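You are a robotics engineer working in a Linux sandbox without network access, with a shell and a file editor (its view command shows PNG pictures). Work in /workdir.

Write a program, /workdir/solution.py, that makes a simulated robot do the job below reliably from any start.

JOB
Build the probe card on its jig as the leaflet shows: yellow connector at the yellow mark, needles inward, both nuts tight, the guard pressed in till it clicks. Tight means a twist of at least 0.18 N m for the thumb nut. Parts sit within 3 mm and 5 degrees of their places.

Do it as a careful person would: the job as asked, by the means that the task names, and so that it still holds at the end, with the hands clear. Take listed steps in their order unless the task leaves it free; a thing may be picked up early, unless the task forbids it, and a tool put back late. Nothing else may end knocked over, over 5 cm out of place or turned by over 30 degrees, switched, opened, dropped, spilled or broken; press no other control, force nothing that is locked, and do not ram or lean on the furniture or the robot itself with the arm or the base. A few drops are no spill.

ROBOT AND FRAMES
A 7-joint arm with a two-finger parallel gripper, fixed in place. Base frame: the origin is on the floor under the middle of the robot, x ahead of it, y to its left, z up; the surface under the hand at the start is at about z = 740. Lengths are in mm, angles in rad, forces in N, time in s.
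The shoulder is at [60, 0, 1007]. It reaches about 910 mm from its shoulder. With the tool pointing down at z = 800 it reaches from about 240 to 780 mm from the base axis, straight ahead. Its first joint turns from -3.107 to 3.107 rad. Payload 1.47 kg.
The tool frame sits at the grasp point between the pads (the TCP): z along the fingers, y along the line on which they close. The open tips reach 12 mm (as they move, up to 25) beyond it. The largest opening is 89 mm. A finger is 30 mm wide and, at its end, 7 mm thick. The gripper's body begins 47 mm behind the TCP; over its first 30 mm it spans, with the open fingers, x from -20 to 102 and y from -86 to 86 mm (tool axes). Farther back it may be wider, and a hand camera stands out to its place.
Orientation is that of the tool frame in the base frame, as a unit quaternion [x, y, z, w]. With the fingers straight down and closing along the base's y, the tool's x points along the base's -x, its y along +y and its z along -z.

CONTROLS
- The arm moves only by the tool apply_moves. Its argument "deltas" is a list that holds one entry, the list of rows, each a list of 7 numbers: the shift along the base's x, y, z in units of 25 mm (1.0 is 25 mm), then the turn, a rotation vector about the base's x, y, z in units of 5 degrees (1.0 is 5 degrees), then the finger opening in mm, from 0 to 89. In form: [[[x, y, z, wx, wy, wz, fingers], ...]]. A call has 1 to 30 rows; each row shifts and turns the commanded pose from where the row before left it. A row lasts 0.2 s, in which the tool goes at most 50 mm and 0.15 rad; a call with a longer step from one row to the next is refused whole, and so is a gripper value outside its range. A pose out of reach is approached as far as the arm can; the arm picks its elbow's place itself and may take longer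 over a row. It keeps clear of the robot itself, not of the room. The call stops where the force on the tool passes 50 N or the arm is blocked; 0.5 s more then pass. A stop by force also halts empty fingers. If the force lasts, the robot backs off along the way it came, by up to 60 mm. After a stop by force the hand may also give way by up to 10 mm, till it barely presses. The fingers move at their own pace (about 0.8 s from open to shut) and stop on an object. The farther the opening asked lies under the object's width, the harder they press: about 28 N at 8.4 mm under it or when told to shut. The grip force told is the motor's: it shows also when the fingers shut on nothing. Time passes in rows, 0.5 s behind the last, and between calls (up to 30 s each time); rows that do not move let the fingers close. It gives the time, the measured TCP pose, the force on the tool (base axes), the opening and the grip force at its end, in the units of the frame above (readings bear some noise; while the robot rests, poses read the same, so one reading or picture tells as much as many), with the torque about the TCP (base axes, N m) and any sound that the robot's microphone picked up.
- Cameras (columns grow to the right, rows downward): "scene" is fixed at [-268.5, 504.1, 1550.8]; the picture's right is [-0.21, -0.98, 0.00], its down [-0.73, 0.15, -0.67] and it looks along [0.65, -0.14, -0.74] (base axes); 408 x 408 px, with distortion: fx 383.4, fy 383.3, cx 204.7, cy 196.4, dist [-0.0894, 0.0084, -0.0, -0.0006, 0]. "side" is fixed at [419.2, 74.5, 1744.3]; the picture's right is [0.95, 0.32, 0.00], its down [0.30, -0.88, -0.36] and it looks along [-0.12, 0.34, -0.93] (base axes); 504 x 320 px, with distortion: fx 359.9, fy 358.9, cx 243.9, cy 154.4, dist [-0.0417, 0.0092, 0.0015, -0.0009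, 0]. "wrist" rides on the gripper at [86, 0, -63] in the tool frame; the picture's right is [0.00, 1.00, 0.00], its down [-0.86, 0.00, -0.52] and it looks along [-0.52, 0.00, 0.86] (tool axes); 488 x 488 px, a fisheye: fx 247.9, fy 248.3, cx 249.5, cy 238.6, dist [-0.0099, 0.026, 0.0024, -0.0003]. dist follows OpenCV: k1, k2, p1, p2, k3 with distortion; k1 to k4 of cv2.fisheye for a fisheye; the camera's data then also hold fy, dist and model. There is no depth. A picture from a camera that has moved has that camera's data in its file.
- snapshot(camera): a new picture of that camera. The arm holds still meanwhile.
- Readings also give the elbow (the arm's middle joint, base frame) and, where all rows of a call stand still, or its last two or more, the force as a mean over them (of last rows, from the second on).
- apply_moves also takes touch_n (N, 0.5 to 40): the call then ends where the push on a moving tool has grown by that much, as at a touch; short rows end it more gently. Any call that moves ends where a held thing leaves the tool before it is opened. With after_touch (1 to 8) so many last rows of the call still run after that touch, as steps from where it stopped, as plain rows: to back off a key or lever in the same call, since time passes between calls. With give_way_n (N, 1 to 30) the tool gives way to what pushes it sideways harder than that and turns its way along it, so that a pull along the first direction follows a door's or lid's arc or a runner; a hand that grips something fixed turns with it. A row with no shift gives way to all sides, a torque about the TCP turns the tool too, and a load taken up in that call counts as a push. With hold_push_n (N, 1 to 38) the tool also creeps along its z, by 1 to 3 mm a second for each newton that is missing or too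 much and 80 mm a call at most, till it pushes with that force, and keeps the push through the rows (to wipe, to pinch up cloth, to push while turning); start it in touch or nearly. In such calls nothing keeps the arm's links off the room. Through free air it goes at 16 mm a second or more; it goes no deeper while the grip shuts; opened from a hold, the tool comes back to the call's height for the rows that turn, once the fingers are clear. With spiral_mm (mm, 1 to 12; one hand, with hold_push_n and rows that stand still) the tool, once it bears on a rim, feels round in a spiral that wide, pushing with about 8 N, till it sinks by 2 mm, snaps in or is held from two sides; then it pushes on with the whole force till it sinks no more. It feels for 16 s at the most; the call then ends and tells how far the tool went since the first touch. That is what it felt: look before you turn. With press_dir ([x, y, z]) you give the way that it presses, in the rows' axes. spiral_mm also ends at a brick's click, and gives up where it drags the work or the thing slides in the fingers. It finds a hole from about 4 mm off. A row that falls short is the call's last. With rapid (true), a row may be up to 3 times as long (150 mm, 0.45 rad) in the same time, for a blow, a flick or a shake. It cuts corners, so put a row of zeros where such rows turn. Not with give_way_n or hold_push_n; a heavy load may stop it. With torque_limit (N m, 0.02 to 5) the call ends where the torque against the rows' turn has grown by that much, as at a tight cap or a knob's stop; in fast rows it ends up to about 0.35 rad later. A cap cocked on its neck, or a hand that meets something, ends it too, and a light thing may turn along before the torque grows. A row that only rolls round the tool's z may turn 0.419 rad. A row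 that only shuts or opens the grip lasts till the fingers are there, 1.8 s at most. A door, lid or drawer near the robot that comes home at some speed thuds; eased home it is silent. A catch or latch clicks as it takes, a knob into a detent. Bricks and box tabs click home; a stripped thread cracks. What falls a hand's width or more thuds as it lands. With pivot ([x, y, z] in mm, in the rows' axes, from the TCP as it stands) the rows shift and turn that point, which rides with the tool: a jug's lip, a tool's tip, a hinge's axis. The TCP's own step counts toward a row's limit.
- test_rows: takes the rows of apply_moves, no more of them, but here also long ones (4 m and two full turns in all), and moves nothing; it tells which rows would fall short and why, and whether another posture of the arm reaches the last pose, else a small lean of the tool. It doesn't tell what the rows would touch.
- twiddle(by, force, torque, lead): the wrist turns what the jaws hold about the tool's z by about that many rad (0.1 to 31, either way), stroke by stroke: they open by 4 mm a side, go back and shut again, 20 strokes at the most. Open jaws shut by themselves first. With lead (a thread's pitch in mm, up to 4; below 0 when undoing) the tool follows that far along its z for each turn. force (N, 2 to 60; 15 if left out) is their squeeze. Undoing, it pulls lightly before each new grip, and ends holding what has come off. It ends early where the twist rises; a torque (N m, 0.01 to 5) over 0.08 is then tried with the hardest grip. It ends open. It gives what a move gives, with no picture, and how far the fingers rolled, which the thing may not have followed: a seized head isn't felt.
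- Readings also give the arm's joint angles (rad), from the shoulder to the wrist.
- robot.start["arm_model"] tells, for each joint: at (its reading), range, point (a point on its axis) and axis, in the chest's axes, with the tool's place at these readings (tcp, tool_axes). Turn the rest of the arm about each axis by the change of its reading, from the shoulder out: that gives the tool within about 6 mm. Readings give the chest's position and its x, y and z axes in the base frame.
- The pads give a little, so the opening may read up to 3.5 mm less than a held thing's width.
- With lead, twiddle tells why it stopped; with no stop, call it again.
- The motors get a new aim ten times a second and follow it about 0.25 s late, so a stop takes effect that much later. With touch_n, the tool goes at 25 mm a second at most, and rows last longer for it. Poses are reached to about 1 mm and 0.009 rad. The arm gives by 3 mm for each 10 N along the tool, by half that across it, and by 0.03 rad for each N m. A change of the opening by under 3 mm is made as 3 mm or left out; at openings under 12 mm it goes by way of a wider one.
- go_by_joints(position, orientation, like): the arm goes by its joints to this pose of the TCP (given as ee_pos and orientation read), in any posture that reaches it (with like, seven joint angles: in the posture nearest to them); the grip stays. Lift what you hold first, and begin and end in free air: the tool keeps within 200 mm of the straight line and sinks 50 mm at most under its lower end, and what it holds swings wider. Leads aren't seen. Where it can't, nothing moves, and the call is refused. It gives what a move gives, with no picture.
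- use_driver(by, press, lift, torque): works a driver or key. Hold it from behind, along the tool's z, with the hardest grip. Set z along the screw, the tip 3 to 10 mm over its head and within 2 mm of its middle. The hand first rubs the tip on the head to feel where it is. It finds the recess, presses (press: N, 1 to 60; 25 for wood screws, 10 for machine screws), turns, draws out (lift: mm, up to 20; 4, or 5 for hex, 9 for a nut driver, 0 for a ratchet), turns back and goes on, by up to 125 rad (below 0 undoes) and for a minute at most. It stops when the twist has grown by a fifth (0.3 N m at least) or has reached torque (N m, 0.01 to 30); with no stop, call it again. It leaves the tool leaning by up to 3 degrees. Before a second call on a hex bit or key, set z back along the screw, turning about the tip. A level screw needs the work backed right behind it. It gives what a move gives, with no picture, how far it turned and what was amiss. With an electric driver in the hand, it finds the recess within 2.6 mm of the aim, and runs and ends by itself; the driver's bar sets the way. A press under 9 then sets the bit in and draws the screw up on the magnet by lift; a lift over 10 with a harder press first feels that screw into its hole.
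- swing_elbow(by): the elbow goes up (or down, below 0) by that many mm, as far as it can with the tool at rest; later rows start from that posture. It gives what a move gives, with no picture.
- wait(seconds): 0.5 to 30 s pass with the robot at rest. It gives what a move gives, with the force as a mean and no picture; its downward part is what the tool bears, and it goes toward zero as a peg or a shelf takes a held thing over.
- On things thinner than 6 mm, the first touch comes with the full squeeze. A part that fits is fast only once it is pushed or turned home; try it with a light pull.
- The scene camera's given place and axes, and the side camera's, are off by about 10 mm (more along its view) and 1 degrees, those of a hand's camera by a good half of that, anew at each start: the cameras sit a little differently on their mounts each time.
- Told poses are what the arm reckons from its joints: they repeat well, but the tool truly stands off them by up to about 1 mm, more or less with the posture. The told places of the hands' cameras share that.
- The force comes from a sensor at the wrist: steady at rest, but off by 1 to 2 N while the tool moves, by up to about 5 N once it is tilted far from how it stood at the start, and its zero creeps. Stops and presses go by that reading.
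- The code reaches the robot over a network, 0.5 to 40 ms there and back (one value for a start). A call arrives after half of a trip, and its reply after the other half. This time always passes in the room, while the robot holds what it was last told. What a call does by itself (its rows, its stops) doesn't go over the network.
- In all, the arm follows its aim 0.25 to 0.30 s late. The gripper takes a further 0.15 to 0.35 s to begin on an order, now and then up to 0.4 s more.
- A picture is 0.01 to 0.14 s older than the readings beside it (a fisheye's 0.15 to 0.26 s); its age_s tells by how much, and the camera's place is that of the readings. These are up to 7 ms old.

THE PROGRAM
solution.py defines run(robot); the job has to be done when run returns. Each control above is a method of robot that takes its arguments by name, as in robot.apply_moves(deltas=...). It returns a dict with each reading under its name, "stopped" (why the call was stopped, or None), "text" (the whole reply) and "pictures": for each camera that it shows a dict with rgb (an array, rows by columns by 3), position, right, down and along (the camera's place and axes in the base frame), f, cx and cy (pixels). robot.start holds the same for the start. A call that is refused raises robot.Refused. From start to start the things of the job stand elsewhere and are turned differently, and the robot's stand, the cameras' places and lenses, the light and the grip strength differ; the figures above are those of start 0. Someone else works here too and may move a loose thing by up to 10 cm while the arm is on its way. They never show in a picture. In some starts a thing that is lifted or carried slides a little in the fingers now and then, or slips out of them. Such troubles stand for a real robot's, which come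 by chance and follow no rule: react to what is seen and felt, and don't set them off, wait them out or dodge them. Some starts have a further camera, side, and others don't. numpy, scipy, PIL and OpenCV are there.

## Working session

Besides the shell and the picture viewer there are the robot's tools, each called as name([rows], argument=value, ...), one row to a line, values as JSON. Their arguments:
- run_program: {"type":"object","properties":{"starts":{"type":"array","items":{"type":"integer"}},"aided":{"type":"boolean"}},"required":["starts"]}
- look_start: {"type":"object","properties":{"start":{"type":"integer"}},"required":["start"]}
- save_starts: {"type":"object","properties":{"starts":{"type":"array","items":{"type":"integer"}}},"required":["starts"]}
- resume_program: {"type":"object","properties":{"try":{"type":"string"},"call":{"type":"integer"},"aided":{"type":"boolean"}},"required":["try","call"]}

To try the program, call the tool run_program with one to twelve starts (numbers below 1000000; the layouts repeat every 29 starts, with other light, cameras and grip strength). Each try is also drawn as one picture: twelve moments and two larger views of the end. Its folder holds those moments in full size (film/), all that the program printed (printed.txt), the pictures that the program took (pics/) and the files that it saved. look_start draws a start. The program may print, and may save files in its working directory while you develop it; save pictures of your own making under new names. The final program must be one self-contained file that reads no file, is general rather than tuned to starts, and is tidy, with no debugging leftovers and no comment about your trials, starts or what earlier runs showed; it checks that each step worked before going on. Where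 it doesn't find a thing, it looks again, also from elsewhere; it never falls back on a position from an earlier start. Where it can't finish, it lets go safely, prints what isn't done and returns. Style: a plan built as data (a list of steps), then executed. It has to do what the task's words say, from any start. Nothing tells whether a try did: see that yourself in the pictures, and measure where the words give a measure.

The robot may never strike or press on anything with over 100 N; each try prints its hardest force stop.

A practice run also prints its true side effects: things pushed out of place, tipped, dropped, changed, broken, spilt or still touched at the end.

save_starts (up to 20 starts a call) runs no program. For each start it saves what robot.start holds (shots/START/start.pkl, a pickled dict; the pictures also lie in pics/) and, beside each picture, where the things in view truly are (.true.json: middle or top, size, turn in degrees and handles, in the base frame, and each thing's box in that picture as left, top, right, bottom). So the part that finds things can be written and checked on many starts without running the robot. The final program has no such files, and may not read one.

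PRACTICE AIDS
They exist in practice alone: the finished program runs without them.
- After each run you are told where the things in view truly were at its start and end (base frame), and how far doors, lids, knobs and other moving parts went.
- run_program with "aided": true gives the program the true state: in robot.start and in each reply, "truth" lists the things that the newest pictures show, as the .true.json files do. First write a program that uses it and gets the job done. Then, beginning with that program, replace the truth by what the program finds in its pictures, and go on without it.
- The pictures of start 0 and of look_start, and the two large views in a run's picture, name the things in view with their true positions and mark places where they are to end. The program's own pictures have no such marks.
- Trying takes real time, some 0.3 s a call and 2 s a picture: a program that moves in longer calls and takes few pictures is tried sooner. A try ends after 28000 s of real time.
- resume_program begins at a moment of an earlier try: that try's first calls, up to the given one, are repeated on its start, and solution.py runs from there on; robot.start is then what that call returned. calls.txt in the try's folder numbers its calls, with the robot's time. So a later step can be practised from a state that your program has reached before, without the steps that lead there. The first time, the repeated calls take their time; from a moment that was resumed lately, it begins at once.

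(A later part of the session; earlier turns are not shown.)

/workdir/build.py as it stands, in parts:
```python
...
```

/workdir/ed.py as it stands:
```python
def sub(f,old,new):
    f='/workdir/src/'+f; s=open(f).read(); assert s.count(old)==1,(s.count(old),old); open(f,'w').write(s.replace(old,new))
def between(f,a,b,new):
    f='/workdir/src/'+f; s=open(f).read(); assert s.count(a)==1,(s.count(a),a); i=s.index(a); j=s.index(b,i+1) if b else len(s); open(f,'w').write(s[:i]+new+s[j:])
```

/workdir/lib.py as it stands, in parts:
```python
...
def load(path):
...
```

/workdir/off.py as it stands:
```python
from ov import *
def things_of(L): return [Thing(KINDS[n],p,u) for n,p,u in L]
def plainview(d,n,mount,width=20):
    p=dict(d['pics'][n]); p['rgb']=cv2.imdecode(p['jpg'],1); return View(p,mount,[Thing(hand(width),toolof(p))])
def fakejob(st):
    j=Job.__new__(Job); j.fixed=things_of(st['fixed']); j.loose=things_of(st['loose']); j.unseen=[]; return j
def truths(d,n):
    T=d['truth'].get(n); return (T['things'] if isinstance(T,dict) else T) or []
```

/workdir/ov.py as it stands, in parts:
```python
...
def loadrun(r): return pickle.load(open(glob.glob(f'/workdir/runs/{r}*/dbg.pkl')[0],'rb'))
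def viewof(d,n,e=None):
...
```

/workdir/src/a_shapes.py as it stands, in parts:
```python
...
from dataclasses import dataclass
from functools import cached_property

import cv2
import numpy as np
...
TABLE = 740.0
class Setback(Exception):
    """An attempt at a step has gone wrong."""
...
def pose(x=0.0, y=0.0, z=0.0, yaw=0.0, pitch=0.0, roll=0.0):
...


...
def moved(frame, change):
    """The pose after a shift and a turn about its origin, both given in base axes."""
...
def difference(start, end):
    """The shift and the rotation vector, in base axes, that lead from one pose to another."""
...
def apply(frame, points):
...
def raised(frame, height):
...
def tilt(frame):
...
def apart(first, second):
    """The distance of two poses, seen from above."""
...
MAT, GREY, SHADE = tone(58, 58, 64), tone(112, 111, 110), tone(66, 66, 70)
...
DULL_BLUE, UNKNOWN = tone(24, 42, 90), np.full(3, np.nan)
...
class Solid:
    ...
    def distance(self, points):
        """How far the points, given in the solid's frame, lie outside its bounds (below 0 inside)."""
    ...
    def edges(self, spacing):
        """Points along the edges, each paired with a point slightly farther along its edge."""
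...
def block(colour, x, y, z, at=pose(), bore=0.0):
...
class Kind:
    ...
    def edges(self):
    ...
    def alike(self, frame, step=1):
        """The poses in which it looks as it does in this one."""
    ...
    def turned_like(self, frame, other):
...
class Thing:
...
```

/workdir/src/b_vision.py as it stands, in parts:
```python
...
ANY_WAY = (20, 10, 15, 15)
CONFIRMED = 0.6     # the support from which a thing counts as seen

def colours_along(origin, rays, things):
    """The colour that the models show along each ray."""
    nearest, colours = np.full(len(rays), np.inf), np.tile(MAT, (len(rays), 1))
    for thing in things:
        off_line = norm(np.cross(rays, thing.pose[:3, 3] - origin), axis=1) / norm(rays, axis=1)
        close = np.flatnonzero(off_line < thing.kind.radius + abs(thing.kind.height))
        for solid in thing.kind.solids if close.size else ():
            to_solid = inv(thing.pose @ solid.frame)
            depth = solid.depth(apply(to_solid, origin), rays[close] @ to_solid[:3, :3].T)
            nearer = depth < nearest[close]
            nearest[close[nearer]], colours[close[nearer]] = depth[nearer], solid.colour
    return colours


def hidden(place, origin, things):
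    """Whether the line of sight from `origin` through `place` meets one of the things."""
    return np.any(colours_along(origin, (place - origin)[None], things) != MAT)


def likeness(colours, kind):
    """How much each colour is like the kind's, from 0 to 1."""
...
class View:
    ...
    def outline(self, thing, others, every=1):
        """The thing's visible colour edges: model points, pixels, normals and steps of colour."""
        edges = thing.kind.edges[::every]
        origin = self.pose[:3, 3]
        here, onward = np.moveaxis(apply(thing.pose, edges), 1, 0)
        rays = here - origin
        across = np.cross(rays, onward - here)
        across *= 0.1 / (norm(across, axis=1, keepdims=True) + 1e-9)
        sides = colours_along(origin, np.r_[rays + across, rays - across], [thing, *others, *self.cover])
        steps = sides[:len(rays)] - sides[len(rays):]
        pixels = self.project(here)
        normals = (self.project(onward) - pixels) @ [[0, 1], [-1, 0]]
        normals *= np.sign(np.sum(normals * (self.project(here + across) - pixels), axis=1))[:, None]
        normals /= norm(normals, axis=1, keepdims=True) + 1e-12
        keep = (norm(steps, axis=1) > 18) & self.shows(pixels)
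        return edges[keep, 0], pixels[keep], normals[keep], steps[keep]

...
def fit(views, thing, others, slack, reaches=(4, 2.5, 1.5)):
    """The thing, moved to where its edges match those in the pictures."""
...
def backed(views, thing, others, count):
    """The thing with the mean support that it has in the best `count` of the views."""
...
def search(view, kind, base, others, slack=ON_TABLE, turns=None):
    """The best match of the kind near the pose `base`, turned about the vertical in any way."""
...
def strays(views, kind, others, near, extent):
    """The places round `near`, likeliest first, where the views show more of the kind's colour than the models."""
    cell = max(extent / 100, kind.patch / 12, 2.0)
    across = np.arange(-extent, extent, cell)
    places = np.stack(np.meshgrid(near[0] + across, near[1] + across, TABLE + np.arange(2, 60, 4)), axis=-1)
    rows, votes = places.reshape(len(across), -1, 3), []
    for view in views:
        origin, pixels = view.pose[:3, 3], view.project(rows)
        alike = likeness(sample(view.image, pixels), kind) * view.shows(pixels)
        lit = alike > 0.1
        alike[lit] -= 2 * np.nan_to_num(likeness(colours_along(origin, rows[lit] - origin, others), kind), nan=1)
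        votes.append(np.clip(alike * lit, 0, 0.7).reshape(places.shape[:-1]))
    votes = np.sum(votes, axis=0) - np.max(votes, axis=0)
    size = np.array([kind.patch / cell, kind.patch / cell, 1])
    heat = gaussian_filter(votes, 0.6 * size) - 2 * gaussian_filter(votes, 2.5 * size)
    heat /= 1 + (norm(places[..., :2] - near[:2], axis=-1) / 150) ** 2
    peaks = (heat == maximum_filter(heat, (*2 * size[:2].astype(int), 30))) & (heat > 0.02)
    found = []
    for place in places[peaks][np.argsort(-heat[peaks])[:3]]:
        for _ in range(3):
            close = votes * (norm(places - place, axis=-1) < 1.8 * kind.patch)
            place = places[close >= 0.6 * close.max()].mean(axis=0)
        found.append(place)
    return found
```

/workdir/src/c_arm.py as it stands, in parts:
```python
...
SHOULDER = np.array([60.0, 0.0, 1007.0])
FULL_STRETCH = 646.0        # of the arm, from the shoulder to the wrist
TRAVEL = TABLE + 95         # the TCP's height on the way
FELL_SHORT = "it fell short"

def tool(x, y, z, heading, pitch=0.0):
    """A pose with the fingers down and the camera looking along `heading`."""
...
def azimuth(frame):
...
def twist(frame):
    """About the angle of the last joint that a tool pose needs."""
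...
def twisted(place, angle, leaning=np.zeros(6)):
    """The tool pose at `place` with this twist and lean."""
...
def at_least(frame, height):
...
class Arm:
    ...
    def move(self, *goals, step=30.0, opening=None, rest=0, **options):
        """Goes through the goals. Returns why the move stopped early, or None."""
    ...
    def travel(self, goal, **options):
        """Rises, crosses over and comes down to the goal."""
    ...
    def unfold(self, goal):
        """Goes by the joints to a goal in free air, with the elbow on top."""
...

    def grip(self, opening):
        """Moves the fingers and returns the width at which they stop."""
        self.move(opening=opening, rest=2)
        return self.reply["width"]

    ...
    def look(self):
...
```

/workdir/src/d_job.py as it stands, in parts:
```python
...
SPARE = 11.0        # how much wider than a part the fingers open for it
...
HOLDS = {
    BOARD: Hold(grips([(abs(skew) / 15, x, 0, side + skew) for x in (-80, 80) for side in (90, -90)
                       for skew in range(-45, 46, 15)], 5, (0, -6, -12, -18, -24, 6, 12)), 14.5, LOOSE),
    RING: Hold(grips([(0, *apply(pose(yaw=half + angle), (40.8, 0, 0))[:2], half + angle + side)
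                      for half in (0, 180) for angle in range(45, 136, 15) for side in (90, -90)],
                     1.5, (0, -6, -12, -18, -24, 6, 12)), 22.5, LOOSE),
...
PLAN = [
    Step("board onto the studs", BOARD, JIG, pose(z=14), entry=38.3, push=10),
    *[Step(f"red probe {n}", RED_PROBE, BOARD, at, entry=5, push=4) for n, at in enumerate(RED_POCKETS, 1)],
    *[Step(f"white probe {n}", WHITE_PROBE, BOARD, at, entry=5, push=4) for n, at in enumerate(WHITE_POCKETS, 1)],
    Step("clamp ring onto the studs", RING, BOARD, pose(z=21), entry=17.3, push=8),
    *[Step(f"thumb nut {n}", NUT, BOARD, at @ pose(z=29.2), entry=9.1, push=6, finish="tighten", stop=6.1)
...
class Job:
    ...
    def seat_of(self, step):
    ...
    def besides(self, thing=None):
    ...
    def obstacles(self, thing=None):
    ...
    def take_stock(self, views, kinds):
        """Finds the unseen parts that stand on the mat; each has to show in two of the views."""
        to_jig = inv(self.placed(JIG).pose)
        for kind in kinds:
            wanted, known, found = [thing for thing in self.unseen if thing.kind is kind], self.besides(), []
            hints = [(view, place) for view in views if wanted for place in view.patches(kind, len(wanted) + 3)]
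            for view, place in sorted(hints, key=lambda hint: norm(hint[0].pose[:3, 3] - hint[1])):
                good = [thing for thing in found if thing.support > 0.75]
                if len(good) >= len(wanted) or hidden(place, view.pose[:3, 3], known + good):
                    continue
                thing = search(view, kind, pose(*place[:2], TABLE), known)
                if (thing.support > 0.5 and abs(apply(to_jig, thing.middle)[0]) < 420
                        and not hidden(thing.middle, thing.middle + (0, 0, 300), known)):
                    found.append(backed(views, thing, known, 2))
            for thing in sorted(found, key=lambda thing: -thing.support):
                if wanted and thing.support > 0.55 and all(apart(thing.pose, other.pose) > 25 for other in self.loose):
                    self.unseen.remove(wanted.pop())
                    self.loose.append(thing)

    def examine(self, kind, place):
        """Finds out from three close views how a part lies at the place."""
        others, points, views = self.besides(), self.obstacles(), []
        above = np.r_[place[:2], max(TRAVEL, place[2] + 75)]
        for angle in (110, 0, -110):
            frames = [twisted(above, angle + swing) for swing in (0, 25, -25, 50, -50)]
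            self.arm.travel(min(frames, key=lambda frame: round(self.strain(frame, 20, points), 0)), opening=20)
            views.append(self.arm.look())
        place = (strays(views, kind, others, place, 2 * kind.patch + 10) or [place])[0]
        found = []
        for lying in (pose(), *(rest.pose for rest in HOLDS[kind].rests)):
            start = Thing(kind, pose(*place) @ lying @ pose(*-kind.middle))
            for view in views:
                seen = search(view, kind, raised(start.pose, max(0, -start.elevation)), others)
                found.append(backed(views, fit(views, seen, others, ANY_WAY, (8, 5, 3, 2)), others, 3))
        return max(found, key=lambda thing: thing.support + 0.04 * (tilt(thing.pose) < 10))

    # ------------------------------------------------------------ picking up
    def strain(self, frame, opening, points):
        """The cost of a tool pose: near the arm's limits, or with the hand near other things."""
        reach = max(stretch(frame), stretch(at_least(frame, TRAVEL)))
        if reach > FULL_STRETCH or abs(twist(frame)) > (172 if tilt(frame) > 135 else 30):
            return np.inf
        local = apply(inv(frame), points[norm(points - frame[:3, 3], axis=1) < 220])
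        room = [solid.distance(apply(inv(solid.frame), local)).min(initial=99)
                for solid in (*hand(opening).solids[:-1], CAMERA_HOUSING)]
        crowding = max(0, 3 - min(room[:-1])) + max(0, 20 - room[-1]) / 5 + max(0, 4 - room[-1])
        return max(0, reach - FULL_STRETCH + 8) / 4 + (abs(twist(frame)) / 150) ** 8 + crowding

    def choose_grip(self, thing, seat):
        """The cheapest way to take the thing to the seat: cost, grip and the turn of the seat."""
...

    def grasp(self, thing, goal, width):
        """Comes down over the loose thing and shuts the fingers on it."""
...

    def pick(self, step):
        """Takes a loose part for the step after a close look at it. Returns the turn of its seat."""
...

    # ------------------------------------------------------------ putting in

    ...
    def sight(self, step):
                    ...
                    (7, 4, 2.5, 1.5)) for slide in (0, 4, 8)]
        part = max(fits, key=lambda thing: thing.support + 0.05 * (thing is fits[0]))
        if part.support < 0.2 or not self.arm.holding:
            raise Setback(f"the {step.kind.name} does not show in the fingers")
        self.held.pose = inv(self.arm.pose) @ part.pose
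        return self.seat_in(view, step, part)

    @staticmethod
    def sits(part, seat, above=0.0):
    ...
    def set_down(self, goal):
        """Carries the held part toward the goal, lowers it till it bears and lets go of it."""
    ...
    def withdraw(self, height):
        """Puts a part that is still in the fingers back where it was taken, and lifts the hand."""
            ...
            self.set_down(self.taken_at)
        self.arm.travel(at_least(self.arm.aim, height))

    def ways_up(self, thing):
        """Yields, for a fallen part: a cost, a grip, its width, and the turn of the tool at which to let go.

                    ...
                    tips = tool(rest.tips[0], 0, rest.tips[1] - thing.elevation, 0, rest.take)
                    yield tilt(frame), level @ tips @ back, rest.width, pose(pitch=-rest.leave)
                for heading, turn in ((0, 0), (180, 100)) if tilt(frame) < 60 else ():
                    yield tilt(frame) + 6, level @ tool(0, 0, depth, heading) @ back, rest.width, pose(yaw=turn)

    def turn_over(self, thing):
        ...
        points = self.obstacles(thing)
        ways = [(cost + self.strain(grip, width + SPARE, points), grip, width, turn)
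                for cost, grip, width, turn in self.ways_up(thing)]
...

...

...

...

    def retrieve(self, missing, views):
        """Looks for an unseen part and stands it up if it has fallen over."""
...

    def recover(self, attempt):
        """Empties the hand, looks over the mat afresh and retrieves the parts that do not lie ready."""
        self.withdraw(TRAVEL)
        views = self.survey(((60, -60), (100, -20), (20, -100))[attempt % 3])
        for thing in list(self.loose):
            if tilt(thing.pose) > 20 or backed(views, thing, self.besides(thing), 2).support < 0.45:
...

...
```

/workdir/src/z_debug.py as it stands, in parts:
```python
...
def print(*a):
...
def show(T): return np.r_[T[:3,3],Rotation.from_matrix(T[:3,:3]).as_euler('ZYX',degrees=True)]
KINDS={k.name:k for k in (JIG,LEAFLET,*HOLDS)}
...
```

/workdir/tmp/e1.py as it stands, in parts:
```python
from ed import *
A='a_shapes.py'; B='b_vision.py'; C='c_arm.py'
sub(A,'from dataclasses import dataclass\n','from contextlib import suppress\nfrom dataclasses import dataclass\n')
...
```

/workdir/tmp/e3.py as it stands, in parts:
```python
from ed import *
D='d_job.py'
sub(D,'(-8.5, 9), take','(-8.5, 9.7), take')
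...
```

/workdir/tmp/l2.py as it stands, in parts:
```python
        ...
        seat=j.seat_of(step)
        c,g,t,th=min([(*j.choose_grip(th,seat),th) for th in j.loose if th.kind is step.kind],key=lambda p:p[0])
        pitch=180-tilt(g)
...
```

```bash
cd /workdir && export PYTHONPATH=.:$PYTHONPATH && cp -r src tmp/src_024 && cat > tmp/e4.py <<'E'
from ed import *
# --- ray casting gives depths too
sub('b_vision.py','''def colours_along(origin, rays, things):
    """The colour that the models show along each ray."""''','''def cast(origin, rays, things):
    """How far along each ray the models are met, and the colour that they show there."""''')
sub('b_vision.py','''solid.colour
    return colours
''','''solid.colour
    return nearest, colours
''')
sub('b_vision.py','''    return np.any(colours_along(origin, (place - origin)[None], things) != MAT)
''','''    return cast(origin, (place - origin)[None], things)[0][0] < np.inf


def ground(place, things):
    """The height over the table of the topmost surface at the place."""
    return max(0.0, 300 - cast(np.r_[place[:2], TABLE + 300], np.array([[0.0, 0.0, -1.0]]), things)[0][0])
''')
sub('b_vision.py','''        sides = colours_along(origin, np.r_''','''        _, sides = cast(origin, np.r_''')
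sub('b_vision.py','''likeness(colours_along(origin, rows[lit] - origin, others), kind)''','''likeness(cast(origin, rows[lit] - origin, others)[1], kind)''')
sub('d_job.py','''not hidden(thing.middle, thing.middle + (0, 0, 300), known)''','''not ground(thing.middle, known)''')
sub('d_job.py','''            start = Thing(kind, pose(*place) @ lying @ pose(*-kind.middle))
            for view in views:
                seen = search(view, kind, raised(start.pose, max(0, -start.elevation)), others)
                found.append(backed(views, fit(views, seen, others, ANY_WAY, (8, 5, 3, 2)), others, 3))
''','''            start = Thing(kind, pose(*place) @ lying @ pose(*-kind.middle))
            drop = start.elevation - ground(place, others)
            for view, lower in product(views, (drop,) if -8 < drop < 7 else (drop, min(3, start.elevation))):
                seen = search(view, kind, raised(start.pose, -lower), others)
                found.append(backed(views, fit(views, seen, others, ANY_WAY, (8, 5, 3, 2)), others, 3))
''')
sub('a_shapes.py','from functools import cached_property\n','from functools import cached_property\nfrom itertools import product\n')
# --- steep leans go sideways
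sub('d_job.py','''        if reach > FULL_STRETCH or abs(twist(frame)) > (172 if tilt(frame) > 135 else 30):
''','''        least, most = (0, 172) if tilt(frame) > 135 else (SIDEWAYS - 20, SIDEWAYS + 25)
        if reach > FULL_STRETCH or not least <= abs(twist(frame)) <= most:
''')
sub('c_arm.py','''FELL_SHORT =''','''SIDEWAYS = 85               # the twist at which the tool can lean steeply without flipping the wrist
FELL_SHORT =''')
sub('d_job.py','and the turn of the tool at which to let go.','and the pitch of the tool at which to let go.')
sub('d_job.py','rest.width, pose(pitch=-rest.leave)','rest.width, rest.leave')
sub('d_job.py','''                for heading, turn in ((0, 0), (180, 100)) if tilt(frame) < 60 else ():
                    yield tilt(frame) + 6, level @ tool(0, 0, depth, heading) @ back, rest.width, pose(yaw=turn)
''','''                for heading in (0, 180) if tilt(frame) < 60 else ():
                    yield tilt(frame) + 6, level @ tool(0, 0, depth, heading) @ back, rest.width, 0
''')
between('d_job.py','        ways = [(cost + self.strain(grip','    def retrieve','''        ways = [(cost + self.strain(grip, width + SPARE, points), grip, width, pitch)
                for cost, grip, width, pitch in self.ways_up(thing)]
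        cost, grip, width, pitch = min(ways, key=lambda way: way[0], default=(np.inf, None, 0, 0))
        if cost == np.inf:
            raise Setback(f"the fallen {thing.kind.name} cannot be taken")
        self.arm.travel(at_least(raised(grip, 35), TRAVEL), opening=width + SPARE)
        self.grasp(thing, grip, width)

        def resting(spot, angle):
            frame = twisted(spot, angle) @ pose(pitch=-pitch)
            frame = pose(*spot - apply(frame, self.held.middle)) @ frame
            return raised(frame, -Thing(thing.kind, frame @ self.held.pose).elevation)

        def drawback(frame):
            room, reach = norm(points[:, :2] - frame[:2, 3], axis=1).min(), norm(frame[:2, 3] - SHOULDER[:2])
            return max(0, 130 - room) / 10 + abs(reach - 500) / 40 + self.strain(frame, width + SPARE, points)

        self.set_down(min(starmap(resting, product(self.spots, (SIDEWAYS, -SIDEWAYS))), key=drawback))

''')
sub('a_shapes.py','import product','import product, starmap')
# --- staging
between('d_job.py','    def choose_grip','    def grasp','''    def choose_grip(self, thing, seat, steepest=13):
        """The cheapest way to take the thing to the seat: cost, grip and the turn of the seat."""
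        hold, points, options = HOLDS[thing.kind], self.obstacles(thing), []
        for cost, grip in hold.grips:
            if 180 - tilt(grip) < steepest:
                cost += self.strain(thing.pose @ grip, hold.width + SPARE, points)
                options += [(cost + self.strain(turned @ grip, hold.width + SPARE, points), grip, inv(seat) @ turned)
                            for turned in thing.kind.alike(seat, 30) if cost < np.inf]
        return min(options, key=lambda option: option[0], default=(np.inf, None, None))

''')
between('d_job.py','    def pick(self','    # ------------------------------------------------------------ putting in','''    def take(self, thing, seat, steepest=13):
        """Takes the loose thing, after a close look, in a way that suits the seat. Returns the turn of the seat."""
        kind, width = thing.kind, HOLDS[thing.kind].width
        for _ in range(3):
            cost, grip, turn = self.choose_grip(thing, seat, steepest)
            if cost == np.inf:
                raise Setback(f"the {kind.name} cannot be reached")
            self.arm.travel(at_least(raised(thing.pose @ grip, 35), TRAVEL - 10), opening=width + SPARE)
            seen = search(self.arm.look(), kind, thing.pose, self.fixed)
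            if seen.support < CONFIRMED:
                self.loose.remove(thing)
                self.unseen.append(thing)
                raise Setback(f"the {kind.name} is not where it was seen")
            before, thing.pose = thing.pose, kind.turned_like(seen.pose, thing.pose)
            change = difference(before, thing.pose)
            if norm(change[:3]) < 8 and norm(change[3:]) < 12:
                break
        self.grasp(thing, thing.pose @ grip, width)
        return turn

    def bring_nearer(self, thing, seat):
        """Moves a thing that no one grip takes to its seat to a free place on the mat from which one does."""
        points, outline = self.obstacles(thing), thing.kind.edges[:, 0]
        room = block(UNKNOWN, *zip(outline.min(axis=0) - (0, 0, 50), outline.max(axis=0) + (0, 0, 100)))
        places = [moved(thing.pose, np.r_[share * (spot - thing.middle)[:2], 0, 0, 0, yaw])
                  for spot, share, yaw in product(self.spots, (0.06, 0.15, 0.4, 1), range(0, 360, 30))]
        free = [(place, gap) for place in places if (gap := room.distance(apply(inv(place), points)).min()) > 12]

        def drawback(place, gap):
            cost = max(0, 40 - gap) / 10 + self.choose_grip(Thing(thing.kind, thing.pose), place, 30)[0]
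            return cost + self.choose_grip(Thing(thing.kind, place), seat)[0]

        place, _ = min(free[::1 + len(free) // 50], key=lambda option: drawback(*option), default=(seat, 0))
        place = place @ self.take(thing, place, 30)
        self.set_down(place @ inv(self.held.pose))
        self.unseen.pop()
        thing.pose = place
        self.loose.append(thing)

    def pick(self, step):
        """Takes the handiest loose part for the step. Returns the turn of its seat."""
        seat = self.seat_of(step)
        costs = {thing: self.choose_grip(thing, seat)[0] - 10 * thing.support - thing.elevation
                 for thing in self.loose if thing.kind is step.kind and tilt(thing.pose) < 20}
        if not costs:
            raise Setback(f"no {step.kind.name} lies ready")
        thing = min(costs, key=costs.get)
        if costs[thing] == np.inf:
            self.bring_nearer(thing, seat)
        return self.take(thing, seat)

''')
# --- wider look at the held part
sub('d_job.py','''        part = max(fits, key=lambda thing: thing.support + 0.05 * (thing is fits[0]))
''','''        if part.kind.radius > 60 and max(thing.support for thing in fits) < 0.5:
            fits.append(search(view, part.kind, part.pose, self.besides(), ANY_WAY, range(-16, 17, 4)))
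        part = max(fits, key=lambda thing: thing.support + 0.05 * (thing is fits[0]))
''')
E
python3 tmp/e4.py && python3 - <<'E'
from off import *
d=loadrun('023_start22')
for n in (33,185,208,232):
    v,es=viewof(d,n); e=es[0]; k=KINDS[e['kind']]; oth=[Thing(KINDS[a],p) for a,p in e['others']]
    t=time.time(); s=search(v,k,e['before'],oth,ANY_WAY,range(-16,17,4))
    T=[x for x in truths(d,n) if k.name.split()[-1] in x['name']][0]
    print(n,k.name,round(s.support,2),show(s.pose),T['centre'],T['yaw'],T['tilt'],round(time.time()-t,1))
E
grep -h "^    fit" runs/023_start*/log.txt | grep -E "board|ring" | awk '{z=$0; sub(/.*at \[/,"",z); split(z,a," "); if ((($3=="board")&&a[3]>790)||(($3=="clamp")&&a[3]>790)) print $3, ($3=="board"?$5:$6)}' | awk 'NR%3==1' | sort | uniq -c | tr '\n' ';'
```

```text
33 board 0.86 [584.69 431.1  797.23 -38.2    1.55  -2.76] [590.0, 436.0, 807.0] -38.0 3 0.3
185 clamp ring 0.9 [578.78 416.33 799.26 123.45   0.03   0.12] [579.0, 416.0, 804.0] -57.0 0 0.2
208 clamp ring 0.88 [577.81 417.25 794.76 124.83  -0.74   6.17] [579.0, 417.0, 799.0] -55.0 6 0.2
232 clamp ring 0.81 [580.67 409.91 793.21 120.57  12.27  12.89] [582.0, 411.0, 797.0] -60.0 17 0.3
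      1 board 0.10;      1 board 0.21;      1 board 0.81;      1 board 0.86;      2 board 0.89;      4 board 0.90;      2 board 0.91;      2 board 0.92;      1 clamp 0.10;      2 clamp 0.11;      1 clamp 0.37;      2 clamp 0.59;      1 clamp 0.60;      1 clamp 0.64;      1 clamp 0.70;      1 clamp 0.75;      1 clamp 0.78;      1 clamp 0.80;      1 clamp 0.81;      1 clamp 0.82;      1 clamp 0.83;      2 clamp 0.87;
```

```bash
cd /workdir && export PYTHONPATH=.:$PYTHONPATH && cat > tmp/e5.py <<'E'
from ed import *
between('d_job.py','    def choose_grip','    def grasp','''    def choose_grip(self, thing, start, seat, steepest=13):
        """The cheapest way to take the thing from the start to the seat: cost, grip and the turn of the seat."""
        hold, points, options = HOLDS[thing.kind], self.obstacles(thing), []
        for cost, grip in hold.grips:
            if 180 - tilt(grip) < steepest:
                cost += self.strain(start @ grip, hold.width + SPARE, points)
                options += [(cost + self.strain(turned @ grip, hold.width + SPARE, points), grip, inv(seat) @ turned)
                            for turned in thing.kind.alike(seat, 30) if cost < np.inf]
        return min(options, key=lambda option: option[0], default=(np.inf, None, None))

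''')
sub('d_job.py','self.choose_grip(thing, seat, steepest)','self.choose_grip(thing, thing.pose, seat, steepest)')
sub('d_job.py','''            cost = max(0, 40 - gap) / 10 + self.choose_grip(Thing(thing.kind, thing.pose), place, 30)[0]
            return cost + self.choose_grip(Thing(thing.kind, place), seat)[0]
''','''            cost = max(0, 40 - gap) / 10 + self.choose_grip(thing, thing.pose, place, 30)[0]
            return cost + self.choose_grip(thing, place, seat)[0]
''')
sub('d_job.py','{thing: self.choose_grip(thing, seat)[0]','{thing: self.choose_grip(thing, thing.pose, seat)[0]')
sub('d_job.py','''        if part.support < 0.2 or not self.arm.holding:
            raise Setback(f"the {step.kind.name} does not show in the fingers")
        self.held.pose = inv(self.arm.pose) @ part.pose
''','''        if part.support < 0.2 or not self.arm.holding:
            raise Setback(f"the {step.kind.name} does not show in the fingers")
        self.held.pose = inv(self.arm.pose) @ part.pose
        if tilt(part.pose) > 8:
            raise Setback(f"the {step.kind.name} hangs askew")
''')
sub('c_arm.py','''    def grip(self, opening):''','''    def untangle(self):
        """Brings a wrist that has flipped back to its usual posture, high up and near the base."""
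        joints = self.reply["joint angles"]
        if abs(joints[4]) > 1.1 or joints[5] < 0.1:
            goal = twisted(SHOULDER + apply(pose(yaw=azimuth(self.pose)), (420, 0, 0)), 0)
            self.move(at_least(self.aim, TABLE + 150), pose(*goal[:3, 3] - self.aim[:3, 3]) @ self.aim)
            self.unfold(goal)

    def grip(self, opening):''')
sub('d_job.py','''        self.arm.travel(at_least(self.arm.aim, height))

    def ways_up''','''        self.arm.move(at_least(self.arm.aim, height))

    def ways_up''')
sub('d_job.py','''        self.withdraw(TRAVEL)
''','''        self.withdraw(TRAVEL)
        self.arm.untangle()
''')
E
python3 tmp/e5.py && sed -i 's/j.choose_grip(th,seat)/j.choose_grip(th,th.pose,seat)/' tmp/l2.py && cat > tmp/l3.py <<'E'
from off import *
L=pickle.load(open('tmp/layouts.pkl','rb'))
for s,n in ((16,0),(22,9),(27,0)):
    j=fakejob(L[s]); P=[t.middle for t in j.loose]; j.spots=[(p+q)/2 for i,p in enumerate(P) for q in P[i:]]
    for step in PLAN[:n]:
        th=[t for t in j.loose if t.kind is step.kind][0]; j.loose.remove(th); j.fixed.append(Thing(th.kind,j.seat_of(step)))
    step=PLAN[n]; th=[t for t in j.loose if t.kind is step.kind][0]; seat=j.seat_of(step)
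    def take(thing,place,st):
        c,g,t=j.choose_grip(thing,thing.pose,place,st); c2,g2,t2=j.choose_grip(thing,place,seat)
        print(s,show(thing.pose),'->',show(place@t),round(c,1),show(g),twist(thing.pose@g).round(),twist(place@t@g).round(),'|',round(c2,1),show(g2)); raise KeyError
    j.take=take; t=time.time()
    try: j.bring_nearer(th,seat)
    except KeyError: print(time.time()-t)
E
python3 tmp/l3.py
```

```text
16 [383.44 709.84 740.04 140.41  -0.04   0.03] -> [388.94 691.7  740.04  50.41  -0.04   0.03] 1.7 [-80.     5.2   32.57 -90.   -12.   180.  ] 9.0 106.0 | 0.0 [ -80.    0.   30.   90.    0. -180.]
5.854273557662964
22 [789.94 330.22 739.79 119.78  -0.01   0.01] -> [ 288.53  547.77  739.79 -120.22    0.01   -0.01] 1.9 [ -23.39   34.31   29.91 -135.    -18.   -180.  ] 38.0 -41.0 | 1.5 [ 28.85 -28.85  26.5   45.     0.   180.  ]
10.426187753677368
27 [ 378.41  742.5   739.78 -148.58   -0.01    0.03] -> [ 350.05  713.17  739.78 -118.58   -0.01    0.03] 1.2 [ 80.     5.2   32.57 -90.   -12.   180.  ] -51.0 -83.0 | 0.0 [  80.    0.   30.   90.    0. -180.]
5.339145183563232
```

```bash
cd /workdir && export PYTHONPATH=.:$PYTHONPATH && python3 - <<'E'
from ed import *
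sub('d_job.py','''            cost = max(0, 40 - gap) / 10 + self.choose_grip(thing, thing.pose, place, 30)[0]
            return cost + self.choose_grip(thing, place, seat)[0]
''','''            return (max(0, 40 - gap) / 10 + apart(thing.pose, place) / 200
                    + self.choose_grip(thing, thing.pose, place, 30)[0] + self.choose_grip(thing, place, seat)[0])
''')
E
sed -i "s/^_quiet('choose_grip'.*/_grasp=Job.grasp\ndef _g(s,thing,goal,width):\n    print('  grasp',thing.kind.name,show(inv(thing.pose)@goal),'twist',round(twist(goal))); return _grasp(s,thing,goal,width)\nJob.grasp=_g/" src/z_debug.py; python3 tmp/l3.py; python3 build.py
```

```text
16 [383.44 709.84 740.04 140.41  -0.04   0.03] -> [388.94 691.7  740.04  50.41  -0.04   0.03] 1.7 [-80.     5.2   32.57 -90.   -12.   180.  ] 9.0 106.0 | 0.0 [ -80.    0.   30.   90.    0. -180.]
6.466672897338867
22 [789.94 330.22 739.79 119.78  -0.01   0.01] -> [731.54 276.79 739.79  29.78   0.01  -0.01] 2.4 [ 21.66  36.04  30.44 -45.   -24.   180.  ] -49.0 41.0 | 1.5 [  28.85  -28.85   26.5  -135.      0.   -180.  ]
11.444044351577759
27 [ 378.41  742.5   739.78 -148.58   -0.01    0.03] -> [ 377.7   718.11  739.78 -118.58   -0.01    0.03] 1.2 [ 80.     5.2   32.57 -90.   -12.   180.  ] -51.0 -85.0 | 0.0 [  80.    0.   30.   90.    0. -180.]
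6.078912258148193
```

run_program(starts=[16,22,8,14,26,17], aided=true)

```text
start 16: the program ran to its end; ended at 815 s after 250 calls; force stops 0; side effects: none; picture: runs/025_start16/film.png
truly, at the start (base frame, mm): probe board middle [379.0, 704.0, 751.0], turned 141.0 degrees; red probe middle [284.0, 437.0, 749.0], turned 34.0 degrees; white probe middle [539.0, 280.0, 749.0], turned 139.0 degrees; red probe middle [292.0, 589.0, 749.0], turned 53.0 degrees; white probe middle [511.0, 212.0, 749.0], turned 90.0 degrees; red probe middle [237.0, 537.0, 749.0], turned -37.0 degrees; white probe middle [711.0, 280.0, 749.0], turned -177.0 degrees; red probe middle [173.0, 583.0, 749.0], turned -70.0 degrees; white probe middle [635.0, 203.0, 749.0], turned 178.0 degrees; clamp ring middle [658.0, 371.0, 744.0], turned 38.0 degrees; thumb nut middle [347.0, 526.0, 747.0], turned -7.0 degrees; thumb nut middle [426.0, 256.0, 747.0], turned 40.0 degrees; needle guard middle [416.0, 370.0, 753.0], turned -49.0 degrees; squeegee middle [117.0, 725.0, 756.0], turned -45.0 degrees
truly, at the end (base frame, mm): probe board middle [514.0, 500.0, 765.0], turned -45.0 degrees; red probe middle [497.0, 466.0, 766.0], turned -113.0 degrees; white probe middle [538.0, 507.0, 766.0], turned 22.0 degrees; red probe middle [539.0, 484.0, 766.0], turned -23.0 degrees; white probe middle [480.0, 483.0, 766.0], turned -157.0 degrees; red probe middle [521.0, 525.0, 766.0], turned 67.0 degrees; white probe middle [521.0, 466.0, 766.0], turned -68.0 degrees; red probe middle [480.0, 508.0, 766.0], turned 157.0 degrees; white probe middle [498.0, 525.0, 766.0], turned 112.0 degrees; clamp ring middle [510.0, 496.0, 780.0], turned 135.0 degrees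; thumb nut middle [452.0, 552.0, 790.0], turned -61.0 degrees; thumb nut middle [566.0, 439.0, 790.0], turned 18.0 degrees; needle guard middle [510.0, 496.0, 790.0], turned -36.0 degrees; probe card leaflet middle [777.0, 633.0, 873.0], turned -52.0 degrees; paste pot middle [226.0, 764.0, 758.0], turned -45.0 degrees
182 thumb nut 1: the thumb nut is not where it was seen
250 END calls 250 pics 63 real 1320s

start 22: the program ran to its end; ended at 759 s after 227 calls; force stops 0; side effects: none; picture: runs/025_start22/film.png
truly, at the start (base frame, mm): probe board middle [419.0, 615.0, 751.0], turned 136.0 degrees; red probe middle [411.0, 417.0, 749.0], turned 43.0 degrees; white probe middle [667.0, 214.0, 749.0], turned 50.0 degrees; red probe middle [328.0, 452.0, 749.0], turned -49.0 degrees; white probe middle [718.0, 166.0, 749.0], turned 96.0 degrees; red probe middle [288.0, 559.0, 749.0], turned -86.0 degrees; white probe middle [581.0, 266.0, 749.0], turned 130.0 degrees; red probe middle [262.0, 481.0, 749.0], turned 25.0 degrees; white probe middle [659.0, 127.0, 749.0], turned 92.0 degrees; clamp ring middle [791.0, 330.0, 744.0], turned -60.0 degrees; thumb nut middle [452.0, 391.0, 747.0], turned -118.0 degrees; thumb nut middle [514.0, 196.0, 747.0], turned -93.0 degrees; needle guard middle [479.0, 293.0, 753.0], turned -48.0 degrees; squeegee middle [187.0, 654.0, 756.0], turned -45.0 degrees; paste pot middle [297.0, 693.0, 758.0], turned -45.0 degrees; blank substrate middle [237.0, 753.0, 745.0], turned -45.0 degrees
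truly, at the end (base frame, mm): probe board middle [584.0, 429.0, 765.0], turned -45.0 degrees; red probe middle [609.0, 412.0, 766.0], turned -23.0 degrees; white probe middle [608.0, 436.0, 766.0], turned 23.0 degrees; red probe middle [591.0, 453.0, 766.0], turned 68.0 degrees; white probe middle [567.0, 454.0, 766.0], turned 113.0 degrees; red probe middle [550.0, 436.0, 766.0], turned 157.0 degrees; white probe middle [550.0, 411.0, 766.0], turned -158.0 degrees; red probe middle [567.0, 395.0, 766.0], turned -112.0 degrees; white probe middle [591.0, 395.0, 766.0], turned -67.0 degrees; clamp ring middle [579.0, 424.0, 780.0], turned 135.0 degrees; thumb nut middle [523.0, 481.0, 790.0], turned -140.0 degrees; thumb nut middle [636.0, 368.0, 790.0], turned -113.0 degrees; needle guard middle [579.0, 424.0, 790.0], turned -34.0 degrees; probe card leaflet middle [801.0, 625.0, 873.0], turned -40.0 degrees; paste pot middle [297.0, 693.0, 758.0], turned -45.0 degrees
227 END calls 227 pics 53 real 1325s

start 8: the program ran to its end; ended at 707 s after 206 calls; force stops 0; side effects: none; picture: runs/025_start8/film.png
truly, at the start (base frame, mm): probe board middle [372.0, 639.0, 751.0], turned 39.0 degrees; red probe middle [314.0, 482.0, 749.0], turned -114.0 degrees; white probe middle [448.0, 262.0, 749.0], turned -126.0 degrees; red probe middle [285.0, 519.0, 749.0], turned 49.0 degrees; white probe middle [597.0, 293.0, 749.0], turned 129.0 degrees; red probe middle [209.0, 512.0, 749.0], turned 52.0 degrees; white probe middle [546.0, 252.0, 749.0], turned 16.0 degrees; red probe middle [147.0, 578.0, 749.0], turned -78.0 degrees; white probe middle [611.0, 165.0, 749.0], turned -103.0 degrees; clamp ring middle [685.0, 399.0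, 744.0], turned -133.0 degrees; thumb nut middle [444.0, 427.0, 747.0], turned 26.0 degrees; thumb nut middle [503.0, 321.0, 747.0], turned -148.0 degrees; needle guard middle [364.0, 365.0, 753.0], turned -72.0 degrees
truly, at the end (base frame, mm): probe board middle [514.0, 500.0, 765.0], turned -45.0 degrees; red probe middle [538.0, 483.0, 766.0], turned -22.0 degrees; white probe middle [480.0, 483.0, 766.0], turned -158.0 degrees; red probe middle [497.0, 466.0, 766.0], turned -112.0 degrees; white probe middle [497.0, 524.0, 766.0], turned 113.0 degrees; red probe middle [521.0, 525.0, 766.0], turned 68.0 degrees; white probe middle [538.0, 508.0, 766.0], turned 22.0 degrees; red probe middle [480.0, 507.0, 766.0], turned 157.0 degrees; white probe middle [521.0, 466.0, 766.0], turned -67.0 degrees; clamp ring middle [509.0, 496.0, 780.0], turned 135.0 degrees; thumb nut middle [452.0, 552.0, 790.0], turned 10.0 degrees; thumb nut middle [566.0, 439.0, 790.0], turned -164.0 degrees; needle guard middle [509.0, 496.0, 790.0], turned -60.0 degrees; probe card leaflet middle [687.0, 738.0, 873.0], turned -38.0 degrees; paste pot middle [226.0, 764.0, 758.0], turned -45.0 degrees
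206 END calls 206 pics 50 real 1166s

start 14: the program ran to its end; ended at 773 s after 220 calls; force stops 0; side effects: none; picture: runs/025_start14/film.png
truly, at the start (base frame, mm): probe board middle [368.0, 681.0, 751.0], turned 74.0 degrees; red probe middle [287.0, 502.0, 749.0], turned -99.0 degrees; white probe middle [490.0, 274.0, 749.0], turned 65.0 degrees; red probe middle [199.0, 527.0, 749.0], turned -101.0 degrees; white probe middle [532.0, 192.0, 749.0], turned 16.0 degrees; red probe middle [239.0, 585.0, 749.0], turned -104.0 degrees; white probe middle [611.0, 239.0, 749.0], turned 118.0 degrees; red probe middle [156.0, 585.0, 749.0], turned -101.0 degrees; white probe middle [614.0, 166.0, 749.0], turned 38.0 degrees; clamp ring middle [655.0, 398.0, 744.0], turned -163.0 degrees; thumb nut middle [324.0, 412.0, 747.0], turned 77.0 degrees; thumb nut middle [554.0, 268.0, 747.0], turned 20.0 degrees; needle guard middle [424.0, 316.0, 753.0], turned -50.0 degrees; squeegee middle [117.0, 725.0, 756.0], turned -45.0 degrees
truly, at the end (base frame, mm): probe board middle [513.0, 500.0, 765.0], turned -45.0 degrees; red probe middle [537.0, 483.0, 766.0], turned -22.0 degrees; white probe middle [537.0, 507.0, 766.0], turned 23.0 degrees; red probe middle [496.0, 466.0, 766.0], turned -112.0 degrees; white probe middle [496.0, 524.0, 766.0], turned 112.0 degrees; red probe middle [521.0, 524.0, 766.0], turned 67.0 degrees; white probe middle [479.0, 482.0, 766.0], turned -158.0 degrees; red probe middle [479.0, 507.0, 766.0], turned 158.0 degrees; white probe middle [521.0, 465.0, 766.0], turned -68.0 degrees; clamp ring middle [509.0, 495.0, 780.0], turned 135.0 degrees; thumb nut middle [452.0, 552.0, 790.0],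 turned 29.0 degrees; thumb nut middle [566.0, 439.0, 790.0], turned -2.0 degrees; needle guard middle [509.0, 495.0, 790.0], turned -37.0 degrees; probe card leaflet middle [658.0, 730.0, 873.0], turned -42.0 degrees; paste pot middle [226.0, 764.0, 758.0], turned -45.0 degrees
220 END calls 220 pics 53 real 1397s

start 26: the program ran to its end; ended at 749 s after 228 calls; force stops 0; side effects: none; picture: runs/025_start26/film.png
truly, at the start (base frame, mm): probe board middle [434.0, 483.0, 751.0], turned -140.0 degrees; red probe middle [355.0, 319.0, 749.0], turned 46.0 degrees; white probe middle [532.0, 122.0, 749.0], turned -59.0 degrees; red probe middle [385.0, 307.0, 749.0], turned 41.0 degrees; white probe middle [465.0, 93.0, 749.0], turned -163.0 degrees; red probe middle [326.0, 390.0, 749.0], turned 128.0 degrees; white probe middle [518.0, 27.0, 749.0], turned 140.0 degrees; red probe middle [255.0, 462.0, 749.0], turned 41.0 degrees; white probe middle [625.0, 1.0, 749.0], turned -10.0 degrees; clamp ring middle [689.0, 175.0, 744.0], turned 82.0 degrees; thumb nut middle [350.0, 238.0, 747.0], turned 52.0 degrees; thumb nut middle [397.0, 153.0, 747.0], turned 156.0 degrees; needle guard middle [443.0, 215.0, 753.0], turned -50.0 degrees; paste pot middle [262.0, 587.0, 758.0], turned -45.0 degrees
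truly, at the end (base frame, mm): probe board middle [549.0, 323.0, 765.0], turned -45.0 degrees; red probe middle [532.0, 289.0, 766.0], turned -112.0 degrees; white probe middle [573.0, 330.0, 766.0], turned 22.0 degrees; red probe middle [515.0, 330.0, 766.0], turned 158.0 degrees; white probe middle [532.0, 348.0, 766.0], turned 112.0 degrees; red probe middle [556.0, 347.0, 766.0], turned 68.0 degrees; white probe middle [515.0, 306.0, 766.0], turned -157.0 degrees; red probe middle [574.0, 306.0, 766.0], turned -22.0 degrees; white probe middle [556.0, 288.0, 766.0], turned -68.0 degrees; clamp ring middle [544.0, 319.0, 780.0], turned 135.0 degrees; thumb nut middle [601.0, 262.0, 790.0], turned 9.0 degrees; thumb nut middle [488.0, 375.0, 790.0], turned 143.0 degrees; needle guard middle [544.0, 319.0, 790.0], turned -37.0 degrees; probe card leaflet middle [685.0, 588.0, 873.0], turned -36.0 degrees; paste pot middle [262.0, 587.0, 758.0], turned -45.0 degrees
29 board onto the studs: the fingers closed to 0 mm on the board
228 END calls 228 pics 58 real 1349s

start 17: the program ran to its end; ended at 784 s after 234 calls; force stops 0; side effects: none; picture: runs/025_start17/film.png
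truly, at the start (base frame, mm): probe board middle [289.0, 725.0, 751.0], turned -129.0 degrees; red probe middle [226.0, 446.0, 749.0], turned 82.0 degrees; white probe middle [354.0, 305.0, 749.0], turned 134.0 degrees; red probe middle [253.0, 497.0, 749.0], turned -54.0 degrees; white probe middle [449.0, 283.0, 749.0], turned 57.0 degrees; red probe middle [134.0, 633.0, 749.0], turned -73.0 degrees; white probe middle [509.0, 250.0, 749.0], turned 39.0 degrees; red probe middle [82.0, 611.0, 749.0], turned -56.0 degrees; white probe middle [566.0, 220.0, 749.0], turned 27.0 degrees; clamp ring middle [652.0, 345.0, 744.0], turned -84.0 degrees; thumb nut middle [175.0, 562.0, 747.0], turned 17.0 degrees; thumb nut middle [436.0, 334.0, 747.0], turned 78.0 degrees; needle guard middle [342.0, 404.0, 753.0], turned -50.0 degrees; paste pot middle [155.0, 764.0, 758.0], turned -45.0 degrees
truly, at the end (base frame, mm): probe board middle [443.0, 500.0, 765.0], turned -45.0 degrees; red probe middle [450.0, 524.0, 766.0], turned 68.0 degrees; white probe middle [409.0, 483.0, 766.0], turned -158.0 degrees; red probe middle [467.0, 483.0, 766.0], turned -23.0 degrees; white probe middle [427.0, 524.0, 766.0], turned 113.0 degrees; red probe middle [409.0, 507.0, 766.0], turned 157.0 degrees; white probe middle [468.0, 507.0, 766.0], turned 23.0 degrees; red probe middle [426.0, 466.0, 766.0], turned -113.0 degrees; white probe middle [450.0, 465.0, 766.0], turned -68.0 degrees; clamp ring middle [439.0, 495.0, 780.0], turned -45.0 degrees; thumb nut middle [382.0, 552.0, 790.0], turned -38.0 degrees; thumb nut middle [495.0, 439.0, 790.0], turned 61.0 degrees; needle guard middle [439.0, 495.0, 790.0], turned -73.0 degrees; probe card leaflet middle [687.0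, 659.0, 873.0], turned -47.0 degrees; paste pot middle [155.0, 764.0, 758.0], turned -45.0 degrees
197 guard into the ring: the fingers closed to 0 mm on the guard
234 END calls 234 pics 60 real 1405s
```

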